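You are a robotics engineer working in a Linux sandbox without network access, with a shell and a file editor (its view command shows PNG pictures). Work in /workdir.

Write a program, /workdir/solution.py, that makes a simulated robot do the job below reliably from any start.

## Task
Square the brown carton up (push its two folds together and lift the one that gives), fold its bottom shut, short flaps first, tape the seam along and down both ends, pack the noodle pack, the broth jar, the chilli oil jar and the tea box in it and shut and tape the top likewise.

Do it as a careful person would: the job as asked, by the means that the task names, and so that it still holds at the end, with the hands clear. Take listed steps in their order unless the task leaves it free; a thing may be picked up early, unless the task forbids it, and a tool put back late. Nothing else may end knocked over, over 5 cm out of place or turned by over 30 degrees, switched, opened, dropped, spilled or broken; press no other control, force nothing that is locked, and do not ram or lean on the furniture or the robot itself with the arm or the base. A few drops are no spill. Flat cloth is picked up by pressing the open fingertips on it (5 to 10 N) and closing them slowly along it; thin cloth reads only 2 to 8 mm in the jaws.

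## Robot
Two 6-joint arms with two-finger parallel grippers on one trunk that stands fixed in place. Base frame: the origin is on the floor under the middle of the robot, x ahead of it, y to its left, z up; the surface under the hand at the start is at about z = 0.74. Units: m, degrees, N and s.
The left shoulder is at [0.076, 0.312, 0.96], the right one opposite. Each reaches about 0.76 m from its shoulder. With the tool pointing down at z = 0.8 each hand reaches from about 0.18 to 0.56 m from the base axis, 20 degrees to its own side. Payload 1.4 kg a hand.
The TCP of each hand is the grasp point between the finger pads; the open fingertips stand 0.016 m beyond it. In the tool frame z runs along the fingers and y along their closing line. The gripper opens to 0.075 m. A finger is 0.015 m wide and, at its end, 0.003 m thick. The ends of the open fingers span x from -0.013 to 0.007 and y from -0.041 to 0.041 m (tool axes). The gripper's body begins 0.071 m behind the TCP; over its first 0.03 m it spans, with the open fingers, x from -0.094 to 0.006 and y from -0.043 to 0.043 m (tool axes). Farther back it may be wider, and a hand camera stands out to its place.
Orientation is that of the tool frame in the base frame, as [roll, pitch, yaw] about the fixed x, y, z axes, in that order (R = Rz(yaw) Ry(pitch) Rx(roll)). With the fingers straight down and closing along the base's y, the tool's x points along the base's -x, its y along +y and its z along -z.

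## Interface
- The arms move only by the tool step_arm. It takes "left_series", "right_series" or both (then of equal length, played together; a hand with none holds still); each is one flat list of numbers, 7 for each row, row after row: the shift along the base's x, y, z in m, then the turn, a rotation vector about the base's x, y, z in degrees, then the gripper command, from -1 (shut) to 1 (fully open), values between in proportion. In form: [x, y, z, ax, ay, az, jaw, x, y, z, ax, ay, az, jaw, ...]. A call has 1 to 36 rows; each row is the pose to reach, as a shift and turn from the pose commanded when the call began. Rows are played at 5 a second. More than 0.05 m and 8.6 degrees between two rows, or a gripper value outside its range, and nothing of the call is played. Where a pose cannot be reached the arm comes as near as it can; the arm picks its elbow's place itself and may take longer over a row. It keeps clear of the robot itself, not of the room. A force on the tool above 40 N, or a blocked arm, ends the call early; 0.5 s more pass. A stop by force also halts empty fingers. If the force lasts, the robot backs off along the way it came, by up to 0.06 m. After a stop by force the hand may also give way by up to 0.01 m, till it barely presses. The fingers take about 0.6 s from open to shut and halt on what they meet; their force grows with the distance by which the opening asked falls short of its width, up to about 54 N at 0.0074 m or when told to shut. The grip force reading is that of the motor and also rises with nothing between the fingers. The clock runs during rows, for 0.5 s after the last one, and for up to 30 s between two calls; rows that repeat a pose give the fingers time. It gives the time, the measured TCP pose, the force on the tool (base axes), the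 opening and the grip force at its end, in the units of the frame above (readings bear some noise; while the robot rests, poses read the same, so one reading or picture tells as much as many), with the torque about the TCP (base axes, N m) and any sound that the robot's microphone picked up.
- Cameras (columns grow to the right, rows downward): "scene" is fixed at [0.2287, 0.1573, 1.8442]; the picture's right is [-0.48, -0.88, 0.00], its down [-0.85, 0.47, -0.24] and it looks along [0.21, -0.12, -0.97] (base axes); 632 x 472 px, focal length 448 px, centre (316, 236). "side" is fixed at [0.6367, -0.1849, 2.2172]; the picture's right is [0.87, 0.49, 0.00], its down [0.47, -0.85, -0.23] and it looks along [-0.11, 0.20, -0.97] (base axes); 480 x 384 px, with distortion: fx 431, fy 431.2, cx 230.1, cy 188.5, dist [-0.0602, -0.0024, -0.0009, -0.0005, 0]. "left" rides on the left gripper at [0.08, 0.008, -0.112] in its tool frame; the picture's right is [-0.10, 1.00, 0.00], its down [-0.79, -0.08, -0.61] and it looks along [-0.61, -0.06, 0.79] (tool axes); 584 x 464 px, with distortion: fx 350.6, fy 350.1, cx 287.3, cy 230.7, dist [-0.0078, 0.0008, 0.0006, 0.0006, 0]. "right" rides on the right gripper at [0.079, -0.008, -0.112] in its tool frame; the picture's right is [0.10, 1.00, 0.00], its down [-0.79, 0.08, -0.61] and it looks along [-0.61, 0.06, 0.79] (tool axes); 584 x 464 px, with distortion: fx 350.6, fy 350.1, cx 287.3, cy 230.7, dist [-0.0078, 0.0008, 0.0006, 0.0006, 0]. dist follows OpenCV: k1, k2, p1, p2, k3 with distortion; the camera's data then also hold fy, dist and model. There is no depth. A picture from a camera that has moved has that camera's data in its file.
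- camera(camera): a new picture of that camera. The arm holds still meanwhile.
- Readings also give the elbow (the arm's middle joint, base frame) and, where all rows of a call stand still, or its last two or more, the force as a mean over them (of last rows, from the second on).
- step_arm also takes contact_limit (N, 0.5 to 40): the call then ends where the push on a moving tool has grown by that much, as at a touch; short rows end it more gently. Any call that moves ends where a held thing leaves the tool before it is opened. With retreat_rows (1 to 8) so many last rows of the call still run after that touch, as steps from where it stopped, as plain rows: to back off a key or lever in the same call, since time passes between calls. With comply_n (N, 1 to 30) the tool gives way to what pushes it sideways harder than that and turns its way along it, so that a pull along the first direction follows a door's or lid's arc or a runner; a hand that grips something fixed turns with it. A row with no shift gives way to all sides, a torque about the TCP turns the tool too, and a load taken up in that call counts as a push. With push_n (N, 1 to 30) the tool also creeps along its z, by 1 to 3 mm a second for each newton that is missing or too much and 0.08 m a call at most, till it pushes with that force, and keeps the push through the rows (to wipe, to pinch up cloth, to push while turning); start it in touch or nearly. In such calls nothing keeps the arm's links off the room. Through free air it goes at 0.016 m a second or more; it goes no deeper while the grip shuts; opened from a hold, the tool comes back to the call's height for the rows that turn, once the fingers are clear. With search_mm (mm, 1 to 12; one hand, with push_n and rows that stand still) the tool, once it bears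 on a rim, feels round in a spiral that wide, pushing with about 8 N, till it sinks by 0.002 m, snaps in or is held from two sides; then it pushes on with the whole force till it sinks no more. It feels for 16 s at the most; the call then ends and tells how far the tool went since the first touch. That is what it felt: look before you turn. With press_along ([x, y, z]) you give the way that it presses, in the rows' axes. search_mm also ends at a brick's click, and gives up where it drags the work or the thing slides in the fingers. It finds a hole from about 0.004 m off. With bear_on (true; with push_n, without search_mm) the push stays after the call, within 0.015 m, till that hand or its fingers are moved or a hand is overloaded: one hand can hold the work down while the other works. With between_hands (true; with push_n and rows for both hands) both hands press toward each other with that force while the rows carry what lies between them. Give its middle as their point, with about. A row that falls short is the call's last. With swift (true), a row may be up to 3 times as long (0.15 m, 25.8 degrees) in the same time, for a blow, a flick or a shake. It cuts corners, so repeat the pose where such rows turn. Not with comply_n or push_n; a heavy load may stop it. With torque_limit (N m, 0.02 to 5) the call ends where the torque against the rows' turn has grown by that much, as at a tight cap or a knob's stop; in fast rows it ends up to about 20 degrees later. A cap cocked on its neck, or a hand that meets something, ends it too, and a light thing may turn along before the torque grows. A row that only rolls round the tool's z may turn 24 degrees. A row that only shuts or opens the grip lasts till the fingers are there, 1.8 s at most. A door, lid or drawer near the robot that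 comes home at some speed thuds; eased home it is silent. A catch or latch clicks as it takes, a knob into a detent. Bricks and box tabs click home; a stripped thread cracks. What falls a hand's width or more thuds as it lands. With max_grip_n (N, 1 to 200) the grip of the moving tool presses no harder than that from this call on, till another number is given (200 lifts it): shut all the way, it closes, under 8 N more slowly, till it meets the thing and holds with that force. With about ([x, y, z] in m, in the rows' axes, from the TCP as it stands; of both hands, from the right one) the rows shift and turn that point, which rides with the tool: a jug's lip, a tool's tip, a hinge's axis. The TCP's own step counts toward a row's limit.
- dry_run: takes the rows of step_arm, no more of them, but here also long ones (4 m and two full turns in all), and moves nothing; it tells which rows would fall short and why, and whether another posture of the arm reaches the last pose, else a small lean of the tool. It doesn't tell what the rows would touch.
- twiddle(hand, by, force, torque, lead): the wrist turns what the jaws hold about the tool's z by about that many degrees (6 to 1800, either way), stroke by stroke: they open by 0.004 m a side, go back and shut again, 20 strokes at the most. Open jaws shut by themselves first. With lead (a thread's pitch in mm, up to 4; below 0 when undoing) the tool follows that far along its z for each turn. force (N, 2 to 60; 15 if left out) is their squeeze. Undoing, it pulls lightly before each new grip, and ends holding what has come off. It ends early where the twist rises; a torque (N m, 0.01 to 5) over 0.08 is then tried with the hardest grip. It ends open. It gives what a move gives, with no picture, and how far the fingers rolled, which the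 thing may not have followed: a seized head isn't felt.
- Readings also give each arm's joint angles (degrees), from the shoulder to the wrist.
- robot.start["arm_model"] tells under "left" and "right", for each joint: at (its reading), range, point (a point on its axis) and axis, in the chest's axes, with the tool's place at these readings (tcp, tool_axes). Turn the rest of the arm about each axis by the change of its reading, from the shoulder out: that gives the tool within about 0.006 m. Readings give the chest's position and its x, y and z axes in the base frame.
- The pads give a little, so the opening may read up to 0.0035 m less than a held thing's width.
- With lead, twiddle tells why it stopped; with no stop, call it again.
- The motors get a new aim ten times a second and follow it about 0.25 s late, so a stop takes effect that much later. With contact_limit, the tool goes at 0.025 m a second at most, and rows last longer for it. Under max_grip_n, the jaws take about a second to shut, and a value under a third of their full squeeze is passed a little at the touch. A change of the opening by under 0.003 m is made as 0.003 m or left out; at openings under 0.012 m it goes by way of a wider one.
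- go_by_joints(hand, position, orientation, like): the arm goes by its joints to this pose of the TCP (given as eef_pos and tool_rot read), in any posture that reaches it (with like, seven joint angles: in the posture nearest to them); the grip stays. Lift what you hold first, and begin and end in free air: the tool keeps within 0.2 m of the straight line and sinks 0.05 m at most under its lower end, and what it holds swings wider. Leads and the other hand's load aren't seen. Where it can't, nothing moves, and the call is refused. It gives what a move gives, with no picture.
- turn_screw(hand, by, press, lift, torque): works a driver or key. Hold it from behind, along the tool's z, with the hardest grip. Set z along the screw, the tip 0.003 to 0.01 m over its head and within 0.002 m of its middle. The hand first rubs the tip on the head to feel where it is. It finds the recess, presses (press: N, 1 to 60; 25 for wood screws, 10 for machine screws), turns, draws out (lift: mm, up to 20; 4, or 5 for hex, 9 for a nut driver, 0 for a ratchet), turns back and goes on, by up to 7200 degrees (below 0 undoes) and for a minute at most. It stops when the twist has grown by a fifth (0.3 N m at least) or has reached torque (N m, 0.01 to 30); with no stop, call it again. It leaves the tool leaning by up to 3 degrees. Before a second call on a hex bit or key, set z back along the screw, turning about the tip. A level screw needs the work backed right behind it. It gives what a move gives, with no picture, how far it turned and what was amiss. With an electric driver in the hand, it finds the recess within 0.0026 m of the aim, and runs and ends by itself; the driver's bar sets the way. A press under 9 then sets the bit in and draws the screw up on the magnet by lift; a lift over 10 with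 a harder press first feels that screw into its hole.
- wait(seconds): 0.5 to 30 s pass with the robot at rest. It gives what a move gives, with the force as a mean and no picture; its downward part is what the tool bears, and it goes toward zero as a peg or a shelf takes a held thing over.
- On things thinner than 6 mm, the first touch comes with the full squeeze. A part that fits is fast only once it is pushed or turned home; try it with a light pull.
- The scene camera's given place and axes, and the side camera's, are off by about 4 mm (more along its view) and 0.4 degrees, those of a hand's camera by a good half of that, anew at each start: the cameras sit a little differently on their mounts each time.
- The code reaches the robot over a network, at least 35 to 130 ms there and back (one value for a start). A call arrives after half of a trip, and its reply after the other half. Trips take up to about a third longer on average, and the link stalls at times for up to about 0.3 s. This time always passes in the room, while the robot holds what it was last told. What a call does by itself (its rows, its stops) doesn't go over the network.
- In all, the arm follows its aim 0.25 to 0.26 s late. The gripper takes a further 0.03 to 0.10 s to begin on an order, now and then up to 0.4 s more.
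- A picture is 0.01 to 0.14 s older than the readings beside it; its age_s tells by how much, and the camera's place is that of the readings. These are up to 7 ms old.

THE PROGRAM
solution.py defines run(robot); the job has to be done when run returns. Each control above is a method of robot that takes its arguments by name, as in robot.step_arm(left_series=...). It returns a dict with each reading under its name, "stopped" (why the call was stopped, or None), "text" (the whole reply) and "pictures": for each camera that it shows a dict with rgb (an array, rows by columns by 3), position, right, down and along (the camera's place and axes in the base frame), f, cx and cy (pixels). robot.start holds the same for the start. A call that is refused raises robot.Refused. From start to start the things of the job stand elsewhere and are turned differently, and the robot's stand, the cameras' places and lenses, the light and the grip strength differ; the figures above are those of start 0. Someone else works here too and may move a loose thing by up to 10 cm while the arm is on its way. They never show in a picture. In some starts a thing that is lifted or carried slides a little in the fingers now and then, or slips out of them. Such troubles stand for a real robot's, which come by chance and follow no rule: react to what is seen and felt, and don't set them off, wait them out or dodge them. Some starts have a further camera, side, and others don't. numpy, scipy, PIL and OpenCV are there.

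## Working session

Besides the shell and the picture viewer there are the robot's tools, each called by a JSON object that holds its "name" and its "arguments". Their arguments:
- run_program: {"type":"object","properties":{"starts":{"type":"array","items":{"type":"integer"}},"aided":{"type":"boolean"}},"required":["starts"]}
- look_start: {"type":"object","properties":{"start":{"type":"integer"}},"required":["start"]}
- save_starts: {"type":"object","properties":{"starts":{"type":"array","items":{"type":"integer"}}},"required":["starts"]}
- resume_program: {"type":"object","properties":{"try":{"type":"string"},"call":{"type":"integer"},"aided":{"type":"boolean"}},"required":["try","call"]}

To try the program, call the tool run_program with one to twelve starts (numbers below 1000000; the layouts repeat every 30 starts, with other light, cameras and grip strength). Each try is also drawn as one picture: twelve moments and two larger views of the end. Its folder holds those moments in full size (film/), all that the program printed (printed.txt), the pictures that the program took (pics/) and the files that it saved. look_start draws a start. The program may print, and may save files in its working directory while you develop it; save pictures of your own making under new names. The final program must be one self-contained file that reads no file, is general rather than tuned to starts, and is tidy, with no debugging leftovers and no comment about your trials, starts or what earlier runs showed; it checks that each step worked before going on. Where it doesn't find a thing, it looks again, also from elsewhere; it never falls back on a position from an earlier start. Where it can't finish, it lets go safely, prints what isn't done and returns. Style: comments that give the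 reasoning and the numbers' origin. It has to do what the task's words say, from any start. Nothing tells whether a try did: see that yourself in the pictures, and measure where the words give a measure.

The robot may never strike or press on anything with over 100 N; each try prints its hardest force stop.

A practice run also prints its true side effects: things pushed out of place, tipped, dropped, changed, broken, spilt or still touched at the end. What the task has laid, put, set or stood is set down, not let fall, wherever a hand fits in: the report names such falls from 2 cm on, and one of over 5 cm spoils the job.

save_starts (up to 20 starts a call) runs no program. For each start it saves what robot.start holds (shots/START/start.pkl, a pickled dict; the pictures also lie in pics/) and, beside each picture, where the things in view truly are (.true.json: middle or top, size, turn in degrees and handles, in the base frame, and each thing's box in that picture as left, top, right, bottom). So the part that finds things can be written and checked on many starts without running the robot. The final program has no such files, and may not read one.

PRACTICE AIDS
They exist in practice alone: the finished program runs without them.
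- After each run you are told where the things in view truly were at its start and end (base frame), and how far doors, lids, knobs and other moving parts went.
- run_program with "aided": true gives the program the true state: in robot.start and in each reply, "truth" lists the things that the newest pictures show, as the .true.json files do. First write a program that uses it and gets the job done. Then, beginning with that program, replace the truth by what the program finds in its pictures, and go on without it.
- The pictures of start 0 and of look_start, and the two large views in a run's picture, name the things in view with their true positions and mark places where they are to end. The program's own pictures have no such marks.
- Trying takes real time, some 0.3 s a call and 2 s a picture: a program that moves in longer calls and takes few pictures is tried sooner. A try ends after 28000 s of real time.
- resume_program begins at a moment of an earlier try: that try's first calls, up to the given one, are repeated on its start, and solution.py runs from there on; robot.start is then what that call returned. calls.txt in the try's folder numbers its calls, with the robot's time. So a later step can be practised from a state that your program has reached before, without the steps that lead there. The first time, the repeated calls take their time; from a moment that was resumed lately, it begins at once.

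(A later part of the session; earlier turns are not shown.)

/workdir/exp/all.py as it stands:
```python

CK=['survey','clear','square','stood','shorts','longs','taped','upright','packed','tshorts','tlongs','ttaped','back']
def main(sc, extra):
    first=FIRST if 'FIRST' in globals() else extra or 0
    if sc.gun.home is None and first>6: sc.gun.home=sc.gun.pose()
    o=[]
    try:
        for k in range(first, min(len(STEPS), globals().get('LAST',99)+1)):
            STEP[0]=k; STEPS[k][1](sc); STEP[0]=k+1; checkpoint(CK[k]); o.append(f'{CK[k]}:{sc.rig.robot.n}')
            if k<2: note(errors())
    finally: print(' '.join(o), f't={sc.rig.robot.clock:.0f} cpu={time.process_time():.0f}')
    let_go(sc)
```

```bash
cd /workdir && wc -l src/*.py exp/all.py && cat mk
```

```text
   186 src/a_geom.py
   291 src/b_motion.py
   193 src/c_shapes.py
   389 src/d_vision.py
   121 src/dev.py
   129 src/e_plan.py
   285 src/f_scene.py
   278 src/g_handle.py
   280 src/h_carton.py
   230 src/i_fold.py
   133 src/j_tape.py
    86 src/k_pack.py
    32 src/l_job.py
    11 src/z_run.py
    12 exp/all.py
  2656 total
#!/usr/bin/env python3
# mk experiment.py [run_prefix checkpoint]  -> solution.py (library + dev helpers + experiment); all starts of that run are embedded
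import sys,glob,pickle
parts=sorted(glob.glob('/workdir/src/[a-y]_*.py'))+['/workdir/src/dev.py']+['/workdir/exp/'+f for f in sys.argv[1].split(',')]
s=''.join(open(f).read() for f in parts); R=[]
for run,ck in zip(sys.argv[2::2],sys.argv[3::2]):
    if ck[0]=='@':
        e=[e for k,name,a,e in pickle.load(open(glob.glob(f'/workdir/runs/{run}*/log.pkl')[0],'rb')) if k==int(ck[1:])][0]
        R.append(pickle.dumps((int(ck[1:]),e['scene'],None)).hex())
    for f in sorted(glob.glob(f'/workdir/runs/{run}*/ck_{ck}.pkl')):
        b=open(f,'rb').read(); R.append(b.hex()); print('resume',f.split('/')[-2],pickle.loads(b)[0])
if R: s+=f'\nRESUME={R!r}\n'
compile(s,'solution.py','exec'); open('/workdir/solution.py','w').write(s)
```

```bash
cd /workdir && cat src/h_carton.py
```

```text
# ---------------------------------------------------------------- setting the carton up

# Where the arms have the most slack: to square the carton, to fold and pack it, and to tape it.
FLAT_AT, FOLD_AT, TAPE_AT = vec(0.42, 0, TABLE), vec(0.35, 0, TABLE), vec(0.48, -0.04, TABLE)
TAPE_YAW = 146                      # the seam then points at the left shoulder


def leaning(out, angle, camera=None):
    """Tool axes with the fingers pointing down and the hand leaning toward a level direction."""
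    return tool(-cosd(angle) * Z - sind(angle) * out, out if camera is None else camera)


def from_above(hand, p):
    """Tool axes as nearly upright as the reach to a point on the table allows."""
    back = level(mount(hand.side) - p)
    return leaning(unit(back), np.interp(norm(back), (0.4, 0.6), (5, 27)), -X)


def back_off(scene, shifts):
    """Hands that press on something ease off where they are, then move by given shifts."""
    scene.rig.go({h: [To(h.at, push=0 * Z, time=0.6), To(h.at + shift, speed=0.1)] for h, shift in shifts.items()})


def watch(scene, **free):
    """See where the carton is; its walls' angle and its flaps' may be left open by some degrees."""
    spread = scene.carton.spread.copy()
    spread[SHEAR], spread[BOTTOM:TOP], spread[TOP:] = (free.get(k, 0) for k in ('shear', 'bottom', 'top'))
    hands = [h for h in scene.hands if not h.held]
    try:
        return scene.locate(scene.carton, spread, hands)
    except Lost:
        scene.rest(*hands)
        scene.find([scene.carton], [scene.shoot(c) for c in scene.fixed], hands)
        return scene.locate(scene.carton, spread, hands)


def drag(scene):
    """Slide the flat carton under two fingertips to the middle, its bottom flaps toward the robot."""
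    carton, (left, right) = scene.carton, scene.hands
    spots = block(np.linspace(-0.15, 0.15, 11), np.linspace(-0.09, 0.09, 7), (0,))
    for _ in range(10):
        watch(scene)
        shift, twist = level(FLAT_AT - carton.centre), wrap(-90 - carton.yaw)
        if norm(shift) < 0.028 and abs(twist) < 8:
            return
        # Only the middle has been cleared for swinging it round.
        twist = np.clip(twist, *vec(-1, 1) * (65 if norm(shift) < 0.04 else 10))
        tracks = np.array([level(carton.centre + k * shift, TABLE + 0.008) + spots @ Rz(carton.yaw + k * twist).T
                           for k in np.linspace(0, 1, 5)])
        # The tips grip card only when steep, so they go where they stay near their shoulders,
        # over the table, and far enough apart for the hands.
        far = [np.linalg.norm(tracks[..., :2] - mount(h.side)[:2], axis=2).max(0).clip(0.45)
               + (0.28 - tracks[..., 0].min(0)).clip(0) * 9 for h in scene.hands]
        apart = (tracks[:, :, None, 1] - tracks[:, None, :, 1]).min(0)
        cost = np.maximum(far[0][:, None], far[1]) + 5 * (0.17 - apart).clip(0) - 0.2 * apart
        ways = {h: tracks[:, k] for h, k in zip(scene.hands, np.unravel_index(cost.argmin(), cost.shape))}
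        left.point = right.point = TIP
        scene.reach({h: (w[0] + 0.035 * Z, from_above(h, w[0])) for h, w in ways.items()}, jaw=-1)
        scene.rig.go({h: [To(w[0], speed=0.06), To(push=-7 * Z)] for h, w in ways.items()}, rest=0)
        # Pressed with 7 N, it takes 2.5 N to slide.
        time = max(0.3, *(norm(w[1] - w[0]) / 0.07 for w in ways.values()))
        scene.rig.go({h: [To(b, from_above(h, b), push=-7 * Z + 2.5 * (b - a) / (norm(b - a) + 0.001), time=time)
                          for a, b in zip(w, w[1:])] for h, w in ways.items()})
        scene.rig.insist()
        back_off(scene, {h: 0.07 * Z + 0.04 * h.sign * Y for h in scene.hands})
        carton.put(carton.centre + shift, carton.yaw + twist)
    raise Stuck('the flat carton cannot be brought to the middle')


def open_out(scene, height):
    """Push the flat carton's folds together and lift the right one; False if it did not give.

    The right tip meets its fold at a height over the table, on the upper of the two layers.
    The creases spring back by about 47 degrees, so the walls go on to 135.
    """
    carton, rig, (left, right) = scene.carton, scene.rig, scene.hands
    u, v = Rz(carton.yaw)[:, :2].T
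    middle, out = level(carton.centre), {left: -u, right: u}
    folds = {h: middle + (LONG + SHORT) / 2 * out[h] for h in out}
    left.point = right.point = TIP
    scene.reach({h: (level(folds[h] + 0.025 * out[h], TABLE + 0.035),
                     tool(-sind(50) * out[h] + 0.1 * v - cosd(50) * Z, -v)) for h in out}, jaw=-1)
    rig.go({h: [To(level(h.aim, TABLE - 0.002), push=-2 * Z, speed=0.04)] for h in out}, rest=0.4)
    if max(abs(h.at[2] - TABLE) for h in out) > 0.018:
        back_off(scene, {h: 0.06 * Z for h in out})
        return False                # a tip has come down on something
    z, lift = {left: left.at[2] + 0.002, right: right.at[2] + height}, dict.fromkeys(out, 0)
    rig.go({h: [To(level(folds[h] + 0.012 * out[h], z[h]), push=0 * Z)] for h in out})
    rig.settle(left, right, within=0.001)
    # Only a light touch leaves the tips free to be brought to their heights.
    for force in (2, 2, 2, 4, 9):
        rig.go({h: [To(level(folds[h], z[h]), push=lift[h] * Z - force * out[h], time=0.8)] for h in out}, rest=0.4)
        folds = {h: h.at for h in out}
        lift = {h: lift[h] + np.clip(250 * (z[h] - h.at[2]), -1, 1) for h in out}
        note('tips', force, *[f'{1000*(h.at[2]-z[h]):.1f}' for h in out])
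    corner, hinge = left.at, right.at - SHORT * u

    def arc(angle):
        return hinge + (SHORT - 0.005) * (cosd(angle) * u + sind(angle) * Z) + 0.005 * cosd(min(angle, 90)) * u
    # Nearly flat, the push has next to no lever, so it starts hard and eases as the walls rise.
    steps = ((0, 21), (3, 21), (7, 20), (14, 17), (22, 12), (30, 9))
    done = rig.go({left: [To(corner, push=force * u + (lift[left] - angle / 15) * Z, time=1.2) for angle, force in steps],
                   right: [To(arc(angle), push=lift[right] * Z - force * u, time=1.2) for angle, force in steps]}, rest=0.4)
    # The fold goes round the lower hinge. Were the carton lifted flat, it would be 10 mm farther out.
    radius = norm(cross(right.at - hinge - (left.at - corner) @ u * u, v))
    note('radius', 1000*radius, 1000*(right.at-hinge), 1000*(left.at-corner), cstate())
    if not done or not -0.012 < radius - SHORT < 0.005:
        rig.go({left: [To(left.at, push=0 * Z, time=1.5)], right: [To(right.at, push=-u, time=1), To(arc(5) + 0.01 * u, push=0 * Z, speed=0.06)]})
        back_off(scene, {h: 0.06 * Z + 0.04 * out[h] for h in out})
        return False
    rig.go({left: [To(push=4 * u - 2 * Z, time=1.2), To(push=2 * u - 2 * Z)],
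            right: [To(arc(42), push=-4 * u, time=1.2)]
            + [To(arc(a), push=-2 * (sind(a) * u - cosd(a) * Z), speed=0.07) for a in range(55, 136, 10)]})
    rig.wait(12)                    # the creases creep for about 10 s
    right.go(*[To(arc(a), push=0 * Z, speed=0.05) for a in range(125, 64, -10)])
    back_off(scene, {h: 0.06 * out[h] + 0.04 * Z for h in out})
    carton.state[SHEAR] = 88
    carton.put(hinge - LONG / 2 * u, carton.yaw)
    return True


def square_up(scene):
    carton = scene.carton
    for height in (0.007, 0.008, 0.006, 0.009, 0.007, 0.005):
        drag(scene)
        if open_out(scene, height):
            watch(scene, shear=15)
            if carton.state[SHEAR] > 70:
                return
            break
        scene.rest()
        scene.review()
        clear_away(scene)
    raise Stuck('the carton does not open out')


def stand_up(scene):
    """Pinch the upper bottom flap and swing the tube onto its top end."""
    carton, (left, right) = scene.carton, scene.hands

    def pinch(frame, pitch):
        # The fingers slant in from the right, which keeps the wrist clear of its ends.
        return frame @ tool(cosd(35) * (Ry(-pitch) @ -Z) + sind(35) * Y, -Y)
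    frame = Rz(carton.yaw + 90)
    top = carton.centre + frame @ vec(0, -SHORT / 2 * cosd(carton.state[SHEAR]), HALF[0])
    p, R = top + frame @ vec(-HINGE[0] - 0.05, -0.02, 0.015), pinch(frame, 65)
    right.point = TCP
    scene.travel({left: resting(left), right: right.joints(p - 0.06 * R[:, 2], R)}, jaw=1)
    right.go(To(p, speed=0.06))
    scene.rig.settle(right)
    right.go(To(jaw=-1, time=1), rest=0.6, max_grip_n=20)
    end = FOLD_AT + vec(HALF[0], -0.02, 0.208)
    # It rolls over its far edge, and goes sideways only once it hangs: a drag would shear it.
    aside = p[1] + 0.005 - end[1]
    right.go(*[To(end + vec(x, y, z), pinch(np.eye(3), pitch), speed=0.08, spin=25) for pitch, x, y, z in (
        (45, -0.035, aside, 0.012), (20, -0.015, aside, 0.04), (0, 0, aside, 0.03), (-3, 0, 0, 0.02))],
        To(end - 0.003 * Z, push=-2 * Z, speed=0.03), rest=0.4)
    right.go(To(right.at, push=0 * Z), To(jaw=opening(0.04), time=0.8), To(right.at - 0.06 * right.R[:, 2], speed=0.08))
    carton.posture = 'bottom up'
    carton.put(FOLD_AT, -90)
    watch(scene, shear=15, bottom=4)


# ---------------------------------------------------------------- the standing carton


def seam(carton):
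    """The level directions along the seam, to the left, and across it, away from the robot."""
    along = Rz(wrap(carton.yaw - 90, 180) + 90) @ X
    return along, cross(along, Z)


def cage(scene, place, yaw, diagonal=None):
    """Take two opposite corners between the open fingers and slide the carton to a place.

    Yaw is the seam's heading there. The left hand takes the far corner if the diagonal is 1 and
    the near one if it is -1; by default, that which keeps the hands most nearly side by side.
    """
    carton, rig = scene.carton, scene.rig
    start, first = level(carton.centre), heading(seam(carton)[0])
    diagonal = diagonal or (1 if first + yaw > 180 else -1)
    # The tips go 20 mm under the walls' top, and the hands lean enough to clear standing flaps.
    z, width = carton.centre[2] + HINGE[1] - 0.02, 0.055

    def hold(hand, k, gap=0.0, skew=0.0):
        now = first + k * (yaw - first)
        frame = Rz(now) @ np.diag([hand.sign, -hand.sign * diagonal, 1])
        # The wrists have slack only when they lean to their own sides, however the corner faces.
        slant = np.clip(diagonal * (now - 90 - 8 * hand.sign), 21, 65)
        corner = frame @ vec(HALF[1] + skew, HALF[0], 0)
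        p = corner + frame @ vec(gap - width / 2 * sind(slant), gap - width / 2 * cosd(slant), 0)
        return (level(start + k * (place - start) + p, z), leaning(frame @ Rz(slant) @ X, 49),
                -2.5 * unit(corner))
    # Where the walls are not yet square, the corners stand out along the seam.
    skew = SHORT / 2 * abs(cosd(carton.state[SHEAR]))
    for hand in scene.hands:
        hand.point = TIP - 0.013 * X        # the fingertips' upper edge, which leads
    scene.reach({h: hold(h, 0, 0.02, skew)[:2] for h in scene.hands}, jaw=opening(width))
    rig.go({h: [To(hold(h, 0, 0, skew)[0], speed=0.05), To(*hold(h, 0), time=1)] for h in scene.hands}, rest=0.4)
    time = max(0.2, norm(level(place - start)) / 0.07 / 4, abs(yaw - first) / 20 / 4)
    rig.go({h: [To(*hold(h, k), time=time) for k in (0.25, 0.5, 0.75, 1)] for h in scene.hands}, rest=0.4)
    rig.insist()
    back_off(scene, {h: hold(h, 1, 0.025)[0] - hold(h, 1)[0] + 0.015 * Z for h in scene.hands})
    carton.put(place, carton.yaw + yaw - first)


def bring(scene, place, yaw):
    """Slide the standing carton until it is seen at a place, with its seam at a heading."""
    carton = scene.carton
    for tolerance in (1, 1, 1.5, 2):
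        watch(scene)
        if (norm(level(carton.centre - place)) < 0.02 * tolerance
                and abs(heading(seam(carton)[0]) - yaw) < 6 * tolerance):
            return
        cage(scene, place, yaw)
    raise Stuck('the carton cannot be brought into place')


def quarter_turn(scene):
    """Clasp the carton by its end walls, lift it, roll the wrists and set it on its next face.

    The tips have friction only within 15 degrees of square to the wall. So flat, the hands clear
    the table for a quarter of a turn.
    """
    carton, rig = scene.carton, scene.rig
    along, across = seam(carton)
    lying = carton.posture == 'lying'
    # Near its centre of weight, and just high enough for the hands' bodies.
    offset = 0.014 * across + 0.016 * Z if lying else -0.02 * Z
    start = carton.centre + offset
    end = level(FOLD_AT, TABLE + (HINGE[0] if lying else HALF[0])) + turn(-90 * along) @ offset

    def clasp(hand, share, z, roll, gap=0.0):
        out = hand.sign * unit(along + share * (Y - along))
        return (level(start + share * (end - start), z) + (HALF[1] + 0.002 + gap) * out,
                leaning(out, np.interp(z, (start[2], 0.86), (78, 81)), Ry(roll) @ -X), -7.5 * out)
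    scene.left.point = scene.right.point = TIP
    scene.reach({h: clasp(h, 0, start[2], 90, 0.03)[:2] for h in scene.hands}, jaw=-1)
    rig.go({h: [To(clasp(h, 0, start[2], 90)[0], speed=0.04), To(*clasp(h, 0, start[2], 90))] for h in scene.hands}, rest=0.4)
    # Its corners sweep 0.12 m round the tips.
    way = ((0.1, 0.875, 88), (0.5, 0.885, 45), (1, 0.86, 0), (1, end[2] - 0.003, -3))
    rig.go({h: [To(*clasp(h, *stop), speed=0.05, spin=30) for stop in way] for h in scene.hands}, rest=0.4)
    back_off(scene, {h: 0.04 * h.sign * Y + 0.01 * Z for h in scene.hands})
    carton.posture = 'upright' if lying else 'lying'
    carton.put(FOLD_AT, -90)


def upper_face(scene):
    """Colours at 12 places along the carton's upper face: near side, either side of the middle, far side."""
    carton, (along, across) = scene.carton, seam(scene.carton)
    middle = level(carton.centre, np.vstack(carton.parts())[:, 2].max() + 0.001)
    return scene.sight(middle + np.linspace(-0.095, 0.095, 12)[:, None, None] * along
                       + vec(-0.052, -0.008, 0.008, 0.052)[:, None] * across, 0.9)[0]


def taped_share(face):
    """How much of a face's middle line is taped. Tape is more orange than card or, in its gloss, paler."""
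    contrast = face[:, 1:3, None] - face[:, None, ::3]
    contrast[..., 2] = contrast[..., 2].clip(0)
    return np.mean(np.linalg.norm(contrast, axis=3).min(2).max(1) > 0.055)


def turn_over(scene):
    """Turn the taped carton onto its bottom. Its outline is alike either way up, but its inside is shaded."""
    carton = scene.carton
    scene.review()
    clear_away(scene)
    bring(scene, FOLD_AT, 90)
    light = np.median(upper_face(scene)[:, ::3, 2])
    for _ in range(6):
        quarter_turn(scene)
        watch(scene)
        face = upper_face(scene)
        shaded = np.median(face[:, ::3, 2].min(1)) < light - 0.3
        carton.posture = 'upright' if shaded else 'bottom up' if taped_share(face) > 0.5 else 'lying'
        note('face', carton.posture, light, np.median(face[:, ::3, 2].min(1)), taped_share(face))
        if shaded:
            return
        watch(scene) if carton.posture == 'lying' else bring(scene, FOLD_AT, 90)
    raise Stuck('the carton cannot be turned over')
```

```bash
cd /workdir && cat src/j_tape.py src/l_job.py src/z_run.py exp/all.py src/dev.py
```

```text
# ---------------------------------------------------------------- taping

# With the camera toward the gun's nose the wrist has slack all along the seam.
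TAPING_GRASP = Grasp(HANDLE, tool(Ry(-15) @ -Z, X), 0.022)


def hold_shut(scene, lid):
    """The left hand comes down astride the long flaps' edges; whether it has pressed both shut."""
    left = scene.left
    left.point = TIP
    scene.reach({left: (lid.at(0.04, 0, 0.085), leaning(lid.along, 40))}, jaw=opening(0.06))
    left.go(To(lid.at(0.04, 0, 0.04), speed=0.05), To(lid.at(0.04, 0, 0.025), push=-9 * Z, jaw=opening(0.044)),
            To(lid.at(0.04, 0, 0.008), push=-16 * Z, jaw=opening(0.032), speed=0.04), rest=0.6)
    nshow('astride',left); note(cstate())
    return norm(left.at - left.aim) < 0.015


def lay_tape(scene, lid):
    """Roll the tape up the right end, along the seam and down the left end, and cut it.

    It rips audibly as it comes off the roll, and snaps when the roller gets 8 cm from where it
    last stuck. The roller would jump at the corners, so it is lifted round them.
    """
    (left, right), along = scene.hands, lid.along
    wall, top = HALF[1] + 0.013, 0.017          # for the roller's middle; it is 22 mm thick
    # The top's tape goes down to the bottom's, at half the wall's height. Pressed on, the roller
    # ends 7 mm under its aim at the first end and 3 mm over it at the second.
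    low = (-0.029, -0.041) if scene.carton.posture == 'upright' else (-0.05, -0.055)

    def roller(s, z, push=0 * Z, **pace):
        # The handle leans ahead more and more, so that the roller leads at the second end too.
        return To(lid.at(s, 0, z), gun_axes(np.interp(s, (-0.06, 0.09), (0, 62))), push=push, **{'speed': 0.035, **pace})

    def gun_axes(lean):
        nose = -cosd(lean) * Z - sind(lean) * along
        return np.column_stack([nose, cross(nose, lid.across), -lid.across]) @ scene.gun.grip[1].T

    def roll(*stops, rips=0, may_snap=False):
        done = right.go(*stops)
        a = right.at - lid.middle
        note(f"{a@along*1e3:.0f},{a@lid.across*1e3:.0f},{a[2]*1e3:.0f} F{right.force@along:.1f},{right.force[2]:.1f}" + ' R' * scene.rig.heard.count(' rip') + ' SNAP' * ('snap' in scene.rig.heard), gunerr(), cstate().split('shear')[-1])
        if not right.holds:
            raise Slipped
        return done and (may_snap or 'snap' not in scene.rig.heard) and scene.rig.heard.count(' rip') >= rips

    def position():
        return (right.at - lid.middle) @ along
    right.point = compose(scene.gun.grip, (ROLLER, np.eye(3)))[0]
    stop = roller(-wall - 0.025, low[0])
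    scene.reach({right: (stop.p, stop.R)})
    note(gunerr())
    if not hold_shut(scene, lid) or not roll(roller(-wall, low[0]), roller(-wall, low[0], 5.5 * along, time=1), may_snap=True):
        return False
    first = position()
    if not roll(roller(first, -0.004, 5.5 * along), rips=1, may_snap=True):
        return False
    if not roll(roller(first - 0.002, -0.002, time=0.6), roller(first - 0.006, top + 0.024), roller(first + 0.027, top + 0.022),
                roller(first + 0.027, top, -7 * Z, time=1.2), roller(-0.055, top, -7 * Z), rips=1):
        return False
    # The tape now holds the flaps, and the left hand only has to keep the carton from sliding.
    aside = lid.at(0, 0.05, 0.006)
    left.go(To(push=0 * Z), To(left.aim + 0.03 * Z, speed=0.06),
            To(aside + 0.03 * Z, tool(-Z - 0.84 * lid.across - 0.7 * along, along), jaw=-1), To(aside, speed=0.05), To(push=-18 * Z))
    if not roll(*[roller(s, top, -7 * Z, speed=0.04) for s in np.linspace(-0.03, 0.1, 6)], rips=3):
        return False
    if not roll(roller(0.1, top + 0.004, time=0.6), roller(wall + 0.01, top + 0.006), roller(wall + 0.01, -0.006),
                roller(wall, -0.006, -5 * along, time=0.8)):
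        return False
    last = position()
    if not roll(roller(last, low[1], -5 * along), rips=1, may_snap=True):
        return False
    # Tipping the handle back brings the blade onto the tape.
    for lean in (50, 42, 34, 26):
        if not roll(To(R=gun_axes(lean), spin=20)):
            break
    note('cut', 'snap' in scene.rig.heard)
    return True


def tape(scene):
    """Tape the upper seam, and lay the gun down."""
    carton, gun, (left, right) = scene.carton, scene.gun, scene.hands

    def step():
        bring(scene, TAPE_AT, TAPE_YAW)
        scene.rest(left)
        if not take(scene, right, gun, [TAPING_GRASP], vec(0.36, -0.36), [Solid(drum(*TAPE_AT[:2], (0.6, 0.9), 0.32))]):
            return False
        watch(scene)
        lid, done = Lid(carton), False
        if norm(level(carton.centre - TAPE_AT)) < 0.045:
            try:
                done = lay_tape(scene, lid)
            finally:
                back_off(scene, {right: 0.025 * unit(level(right.at - lid.middle)) + 0.01 * Z})
                back_off(scene, {left: 0.05 * Z + 0.02 * lid.across})
                scene.rest(left)
            right.go(To(level(right.aim, max(right.aim[2], lid.middle[2] + 0.05))))
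        if done:
            lid.expect(90, lid.along, -lid.along, lid.across, -lid.across)
        put_aside(scene, right, vec(0.42, -0.45), [gun.home] * (carton.posture == 'upright'))
        watch(scene)
        share = taped_share(upper_face(scene))
        note('taped', done, share, cstate())
        return done and share > 0.7
    retrying(scene, right, gun, step)


def put_back(scene):
    """Lay the gun where it was first taken from."""
    gun, right, (p, R) = scene.gun, scene.right, scene.gun.home
    back = beyond(gun, gun.home)
    # At the edge of reach, a little off will do.
    goals = [(p + shift * unit(level(mount('right') - p)), Rz(yaw) @ R) for shift in (0, 0.012, 0.024) for yaw in (0, -8, 8)]

    def step():
        scene.locate(gun, free=[right])
        if norm(gun.centre - p) < 0.035 and abs(wrap(gun.yaw - heading(R[:, 0]))) < 18:
            return True
        if not fits(scene, gun, gun.home):
            bring(scene, FOLD_AT + 0.04 * Y, 90)
            scene.rest(scene.left)
        room = scene.room(right, gun, back=back)
        wanted = [grasp for grasp in grasps(gun) if easiest(room, goals, grasp)[0]]
        plan = plan_move(scene, right, gun, goals, back) or wanted and plan_staging(scene, right, gun, wanted, p[:2], ())
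        if not plan:
            raise Stuck('the place of the tape gun is out of reach')
        carry_out(scene, right, gun, plan)
        scene.rest(right)
        return False
    retrying(scene, right, gun, step)


# ---------------------------------------------------------------- the job

STEPS = [('find the things', Scene.survey),
         ('make room', clear_away),
         ('square the carton up', square_up),
         ('stand it up', stand_up),
         ('fold the short bottom flaps', fold_shorts),
         ('fold the long bottom flaps', fold_longs),
         ('tape the bottom', tape),
         ('turn the carton over', turn_over),
         ('pack the goods', pack),
         ('fold the short top flaps', fold_shorts),
         ('fold the long top flaps', fold_longs),
         ('tape the top', tape),
         ('put the tape gun back', put_back)]


def let_go(scene):
    """Take the pressure off, set down what is held, and raise the hands clear of everything."""
    failures = (Stuck, scene.rig.robot.Refused)
    for hand in scene.hands:
        with contextlib.suppress(*failures):
            if hand.push.any():
                back_off(scene, {hand: 0.04 * Z})
    for hand in scene.hands:
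        with contextlib.suppress(*failures):
            if hand.held and hand.holds:
                put_aside(scene, hand, vec(0.4, 0.45 * hand.sign), [hand.held.home])
            forget_load(hand)
            scene.rest(hand, jaw=1)


def run(robot):
    scene = Scene(robot)
    for k, (name, step) in enumerate(STEPS):
        try:
            step(scene)
        except (Stuck, robot.Refused) as reason:
            print(f'Stopped, because {reason}. Not done:', '; '.join(name for name, _ in STEPS[k:]))
            break
    let_go(scene)

CK=['survey','clear','square','stood','shorts','longs','taped','upright','packed','tshorts','tlongs','ttaped','back']
def main(sc, extra):
    first=FIRST if 'FIRST' in globals() else extra or 0
    if sc.gun.home is None and first>6: sc.gun.home=sc.gun.pose()
    o=[]
    try:
        for k in range(first, min(len(STEPS), globals().get('LAST',99)+1)):
            STEP[0]=k; STEPS[k][1](sc); STEP[0]=k+1; checkpoint(CK[k]); o.append(f'{CK[k]}:{sc.rig.robot.n}')
            if k<2: note(errors())
    finally: print(' '.join(o), f't={sc.rig.robot.clock:.0f} cpu={time.process_time():.0f}')
    let_go(sc)

# ---- development only
import pickle, sys, os, time, io
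np.set_printoptions(precision=3, suppress=True, linewidth=200)
QUIET=['out of reach','leant']
class Spy:
    """Logs every call; counts calls so that checkpoints can be resumed."""
    def __init__(s, robot, n0=0):
        s._r = robot; s.start = robot.start; s.Refused = robot.Refused; s.n = n0; s.log = []; s.truth = robot.start.get('truth', []); s.clock = 0; s.rd=robot.start; s.known={}
    def __getattr__(s, name):
        f = getattr(s._r, name)
        def call(**k):
            r = f(**k); s.n += 1; s.truth = r.get('truth', []); s.clock = r.get('clock', s.clock)
            if r['stopped']: (note if 'held thing left' in r['stopped'] else print)(f'  ({s.n}) STOP', r['stopped'][:110])
            if 'thud' in r['text']: print(f'  ({s.n}) thud')
            for line in r['text'].split('\n'):
                if any(w in line for w in QUIET): print(f'  ({s.n})', line.replace('approached as far as the arm can','')[:170])
            e = {a: b for a, b in r.items() if a not in ('pictures',)}
            if name == 'camera':
                p = r['pictures'][k['camera']]
                cv2.imwrite(f"c{s.n:04d}_{k['camera']}.jpg", p['rgb'][:, :, ::-1], [1, 97, cv2.IMWRITE_JPEG_SAMPLING_FACTOR, 0x111111])
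                e['cam'] = {a: b for a, b in p.items() if a != 'rgb'}; e['scene']=freeze(SCENE[0])
            s.known.update({t['name']:t for t in s.truth})
            s.log.append((s.n, name, k, e))
            return r
        return call
    def dump(s):
        pickle.dump(s.log, open('log.pkl', 'wb'))
SCENE=[None]; STEP=[0]
def freeze(sc):
    T=[sc.carton,sc.gun]+sc.goods
    return pickle.dumps(dict(hands={h.side:{k:(v if k!='held' else v and v.name) for k,v in h.__dict__.items() if k!='rig'} for h in sc.hands},
        cams={n:{k:v for k,v in c.__dict__.items() if k!='hand'} for n,c in sc.cameras.items()},
        things={t.name:{k:v for k,v in t.__dict__.items() if k not in('shape','colours','dots','size','weight','period','spread')} for t in T}, known=[t.name for t in sc.known],
        reading={k:v for k,v in sc.rig.reading.items() if k not in('pictures','truth','text','arm_model')}, extra={k:v for k,v in sc.__dict__.items() if k in getattr(sc,'KEEP',())}))
def thaw(spy,b):
    d=pickle.loads(b); spy.start={**d['reading'],**spy.start,'pictures':{}}; sc=Scene(spy); T={t.name:t for t in [sc.carton,sc.gun]+sc.goods}
    for h in sc.hands: h.__dict__.update(d['hands'][h.side]); h.held=T.get(h.held)
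    for n,c in d['cams'].items():
        k=Camera.__new__(Camera); k.__dict__.update(c); k.hand=getattr(sc.rig,n,None); sc.cameras[n]=k
        if k.hand: k.error=k.hand.error
    sc.fixed=[c for c in sc.cameras.values() if not c.hand]
    for n,t in d['things'].items(): T[n].__dict__.update(t)
    sc.known=[T[n] for n in d['known']]; sc.__dict__.update(d['extra']); return sc
def checkpoint(name, extra=None):
    sc=SCENE[0]; pickle.dump((sc.rig.robot.n, freeze(sc), STEP[0]), open(f'ck_{name}.pkl', 'wb'))
    note(f'== {name} call {sc.rig.robot.n} t={sc.rig.robot.clock:.0f} cpu={time.process_time():.0f}')
def begin(robot):
    ck=None
    if 'RESUME' in globals():
        key=lambda r:np.r_[r['left_eef_pos'],r['right_eef_pos']]; C=[pickle.loads(bytes.fromhex(x)) for x in RESUME]
        ck=min(C,key=lambda c:norm(key(pickle.loads(c[1])['reading'])-key(robot.start))) if 'left_eef_pos' in robot.start else C[0]
    spy = Spy(robot, ck[0] if ck else 0)
    SCENE[0]=thaw(spy,ck[1]) if ck else Scene(spy)
    return SCENE[0], (ck[2] if ck else None)
def truth(cam=None):
    r=SCENE[0].rig.robot
    if cam: r.camera(camera=cam)
    return {t['name'].replace('brown carton ', ''): t for t in r.truth}
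def nshow(*a): show(*a,print=note)
def show(tag, *hands, print=print):
    sc=SCENE[0]; o = f'({sc.rig.robot.n}) {tag}'
    for h in hands or sc.hands:
        o += f" |{h.side[0]} {np.round(h.at, 3)} e{np.round((h.at - h.aim) * 1000).astype(int)} F{np.round(h.force, 1)}"
        if h.width > 0.001 and h.jaw < opening(h.width) - 0.03: o += f' w{h.width}'
    print(o)
def flaps():
    t=truth(); return ' '.join(f"{''.join(w[0] for w in k.split())}={v['now']:.0f}" for k,v in sorted(t.items()) if 'now' in v and abs(v['now'])>2.5)
def errors(*things):
    sc=SCENE[0]; K=sc.rig.robot.known; o=''
    for t in things or sc.known:
        tr=K.get({'tape gun':'red tape gun','carton':'brown carton inside'}.get(t.name,t.name))
        if not tr: o+=f' {t.name[:3]} ?'; continue
        c=np.array(tr.get('centre',tr.get('top')))
        if t is sc.carton and t.posture=='lying': u=Rz(tr['yaw'])@X; c=c+.039*cross(Z,u)+.07*cosd(t.state[SHEAR])*u
        o+=f" {t.name[:3]} {np.round(t.state[:2]-1000*c[:2]).astype(int)}"+(f"{wrap(t.yaw-tr['yaw'],t.period):.0f}" if t.period else '')
    return o
SLACK=[]
_j=Hand.joints
def _joints(self,p,R):
    SLACK.append((round(slack(self.solve(p-R@self.point,R))),self.side[0],self.rig.robot.n)); return _j(self,p,R)
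Hand.joints=_joints
def slacks(lim=3):
    o={}
    for s,h,n in SLACK:
        if s<lim: o[(n,h)]=min(s,o.get((n,h),99))
    if o: print('slack',' '.join(f'{n}{h}:{s}' for (n,h),s in o.items()))
def run(robot):
    sc, extra = begin(robot)
    try: main(sc, extra)
    except Exception as e:
        import traceback; print(f'({sc.rig.robot.n})',repr(e)[:200],' '.join(f'{f.name}:{f.lineno}' for f in traceback.extract_tb(e.__traceback__)[2:]))
    finally: sc.rig.robot.dump(); slacks()
def cstate():
    sc=SCENE[0]; c=sc.carton; r=sc.rig.robot; t={k.replace('brown carton ',''):v for k,v in r.known.items()}; n=truth()
    o=f'({r.n}) {c.posture} {np.round(c.state).astype(int).tolist()}'
    for k,v in n.items():
        if 'wall' in k and 'now' in v: o+=f" shear {180-v['now'] if 'back' in k else v['now']:.0f}"; break
    i=n.get('inside')
    if i: o+=f" in {i['top']} {i['yaw']}"
    return o+' '+' '.join(f"{''.join(w[0] for w in k.split()[:2])}={v['now']:.0f}" for k,v in sorted(n.items()) if 'flap' in k and abs(v['now'])>2.5)
_w=globals().get('watch')
def watch(sc,**k):
    f=_w(sc,**k); note(cstate(),f'sup {f.support:.2f} n{f.count} d{np.round(f.doubt[:4],1)}'); return f
def note(*a):
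    print(*a,file=open('notes.txt','a'))

def gunerr():
    sc=SCENE[0]; t=truth().get('red tape gun'); g=sc.gun
    if t is None or g.grip is None: return 'gun -'
    p,G=compose(sc.right.tcp,g.grip); a,n=seam(sc.carton); e=np.array(t['centre'])-p; hd=np.array(t['handles'][0])-np.array(t['centre'])
    m=G@vec(-.0934,-.0182,0)
    return f"gun e(s,l,z) {np.round(1000*vec(e@a,e@n,e[2])).astype(int)} handle {np.round(1000*vec((hd-m)@a,(hd-m)@n,(hd-m)[2])).astype(int)} tilt {t['tilt']}"
def itemerr(h):
    t=truth().get(h.held.name)
    return '-' if t is None else f"e{np.round(1000*(vec(*t['centre'])-compose(h.tcp,h.held.grip)[0]))} tilt {t['tilt']}"
def packed():
    sc=SCENE[0]; t=truth('scene'); K=sc.rig.robot.known; i=K['brown carton inside']; a=Rz(wrap(i['yaw']-90,180)+90)@X; n=cross(a,Z); o=f"{i['top']} {i['yaw']}"
    for g in sc.goods:
        if g not in sc.known and g.name in t: d=vec(*t[g.name]['centre'])-i['top']; o+=f" | {g.name[:3]} {d@a*1e3:.0f},{d@n*1e3:.0f},{d[2]*1e3:.0f} tilt {t[g.name]['tilt']}"+(f" yaw {wrap(t[g.name]['yaw']-i['yaw'],g.period):.0f}" if g.period else '')
    return o
```

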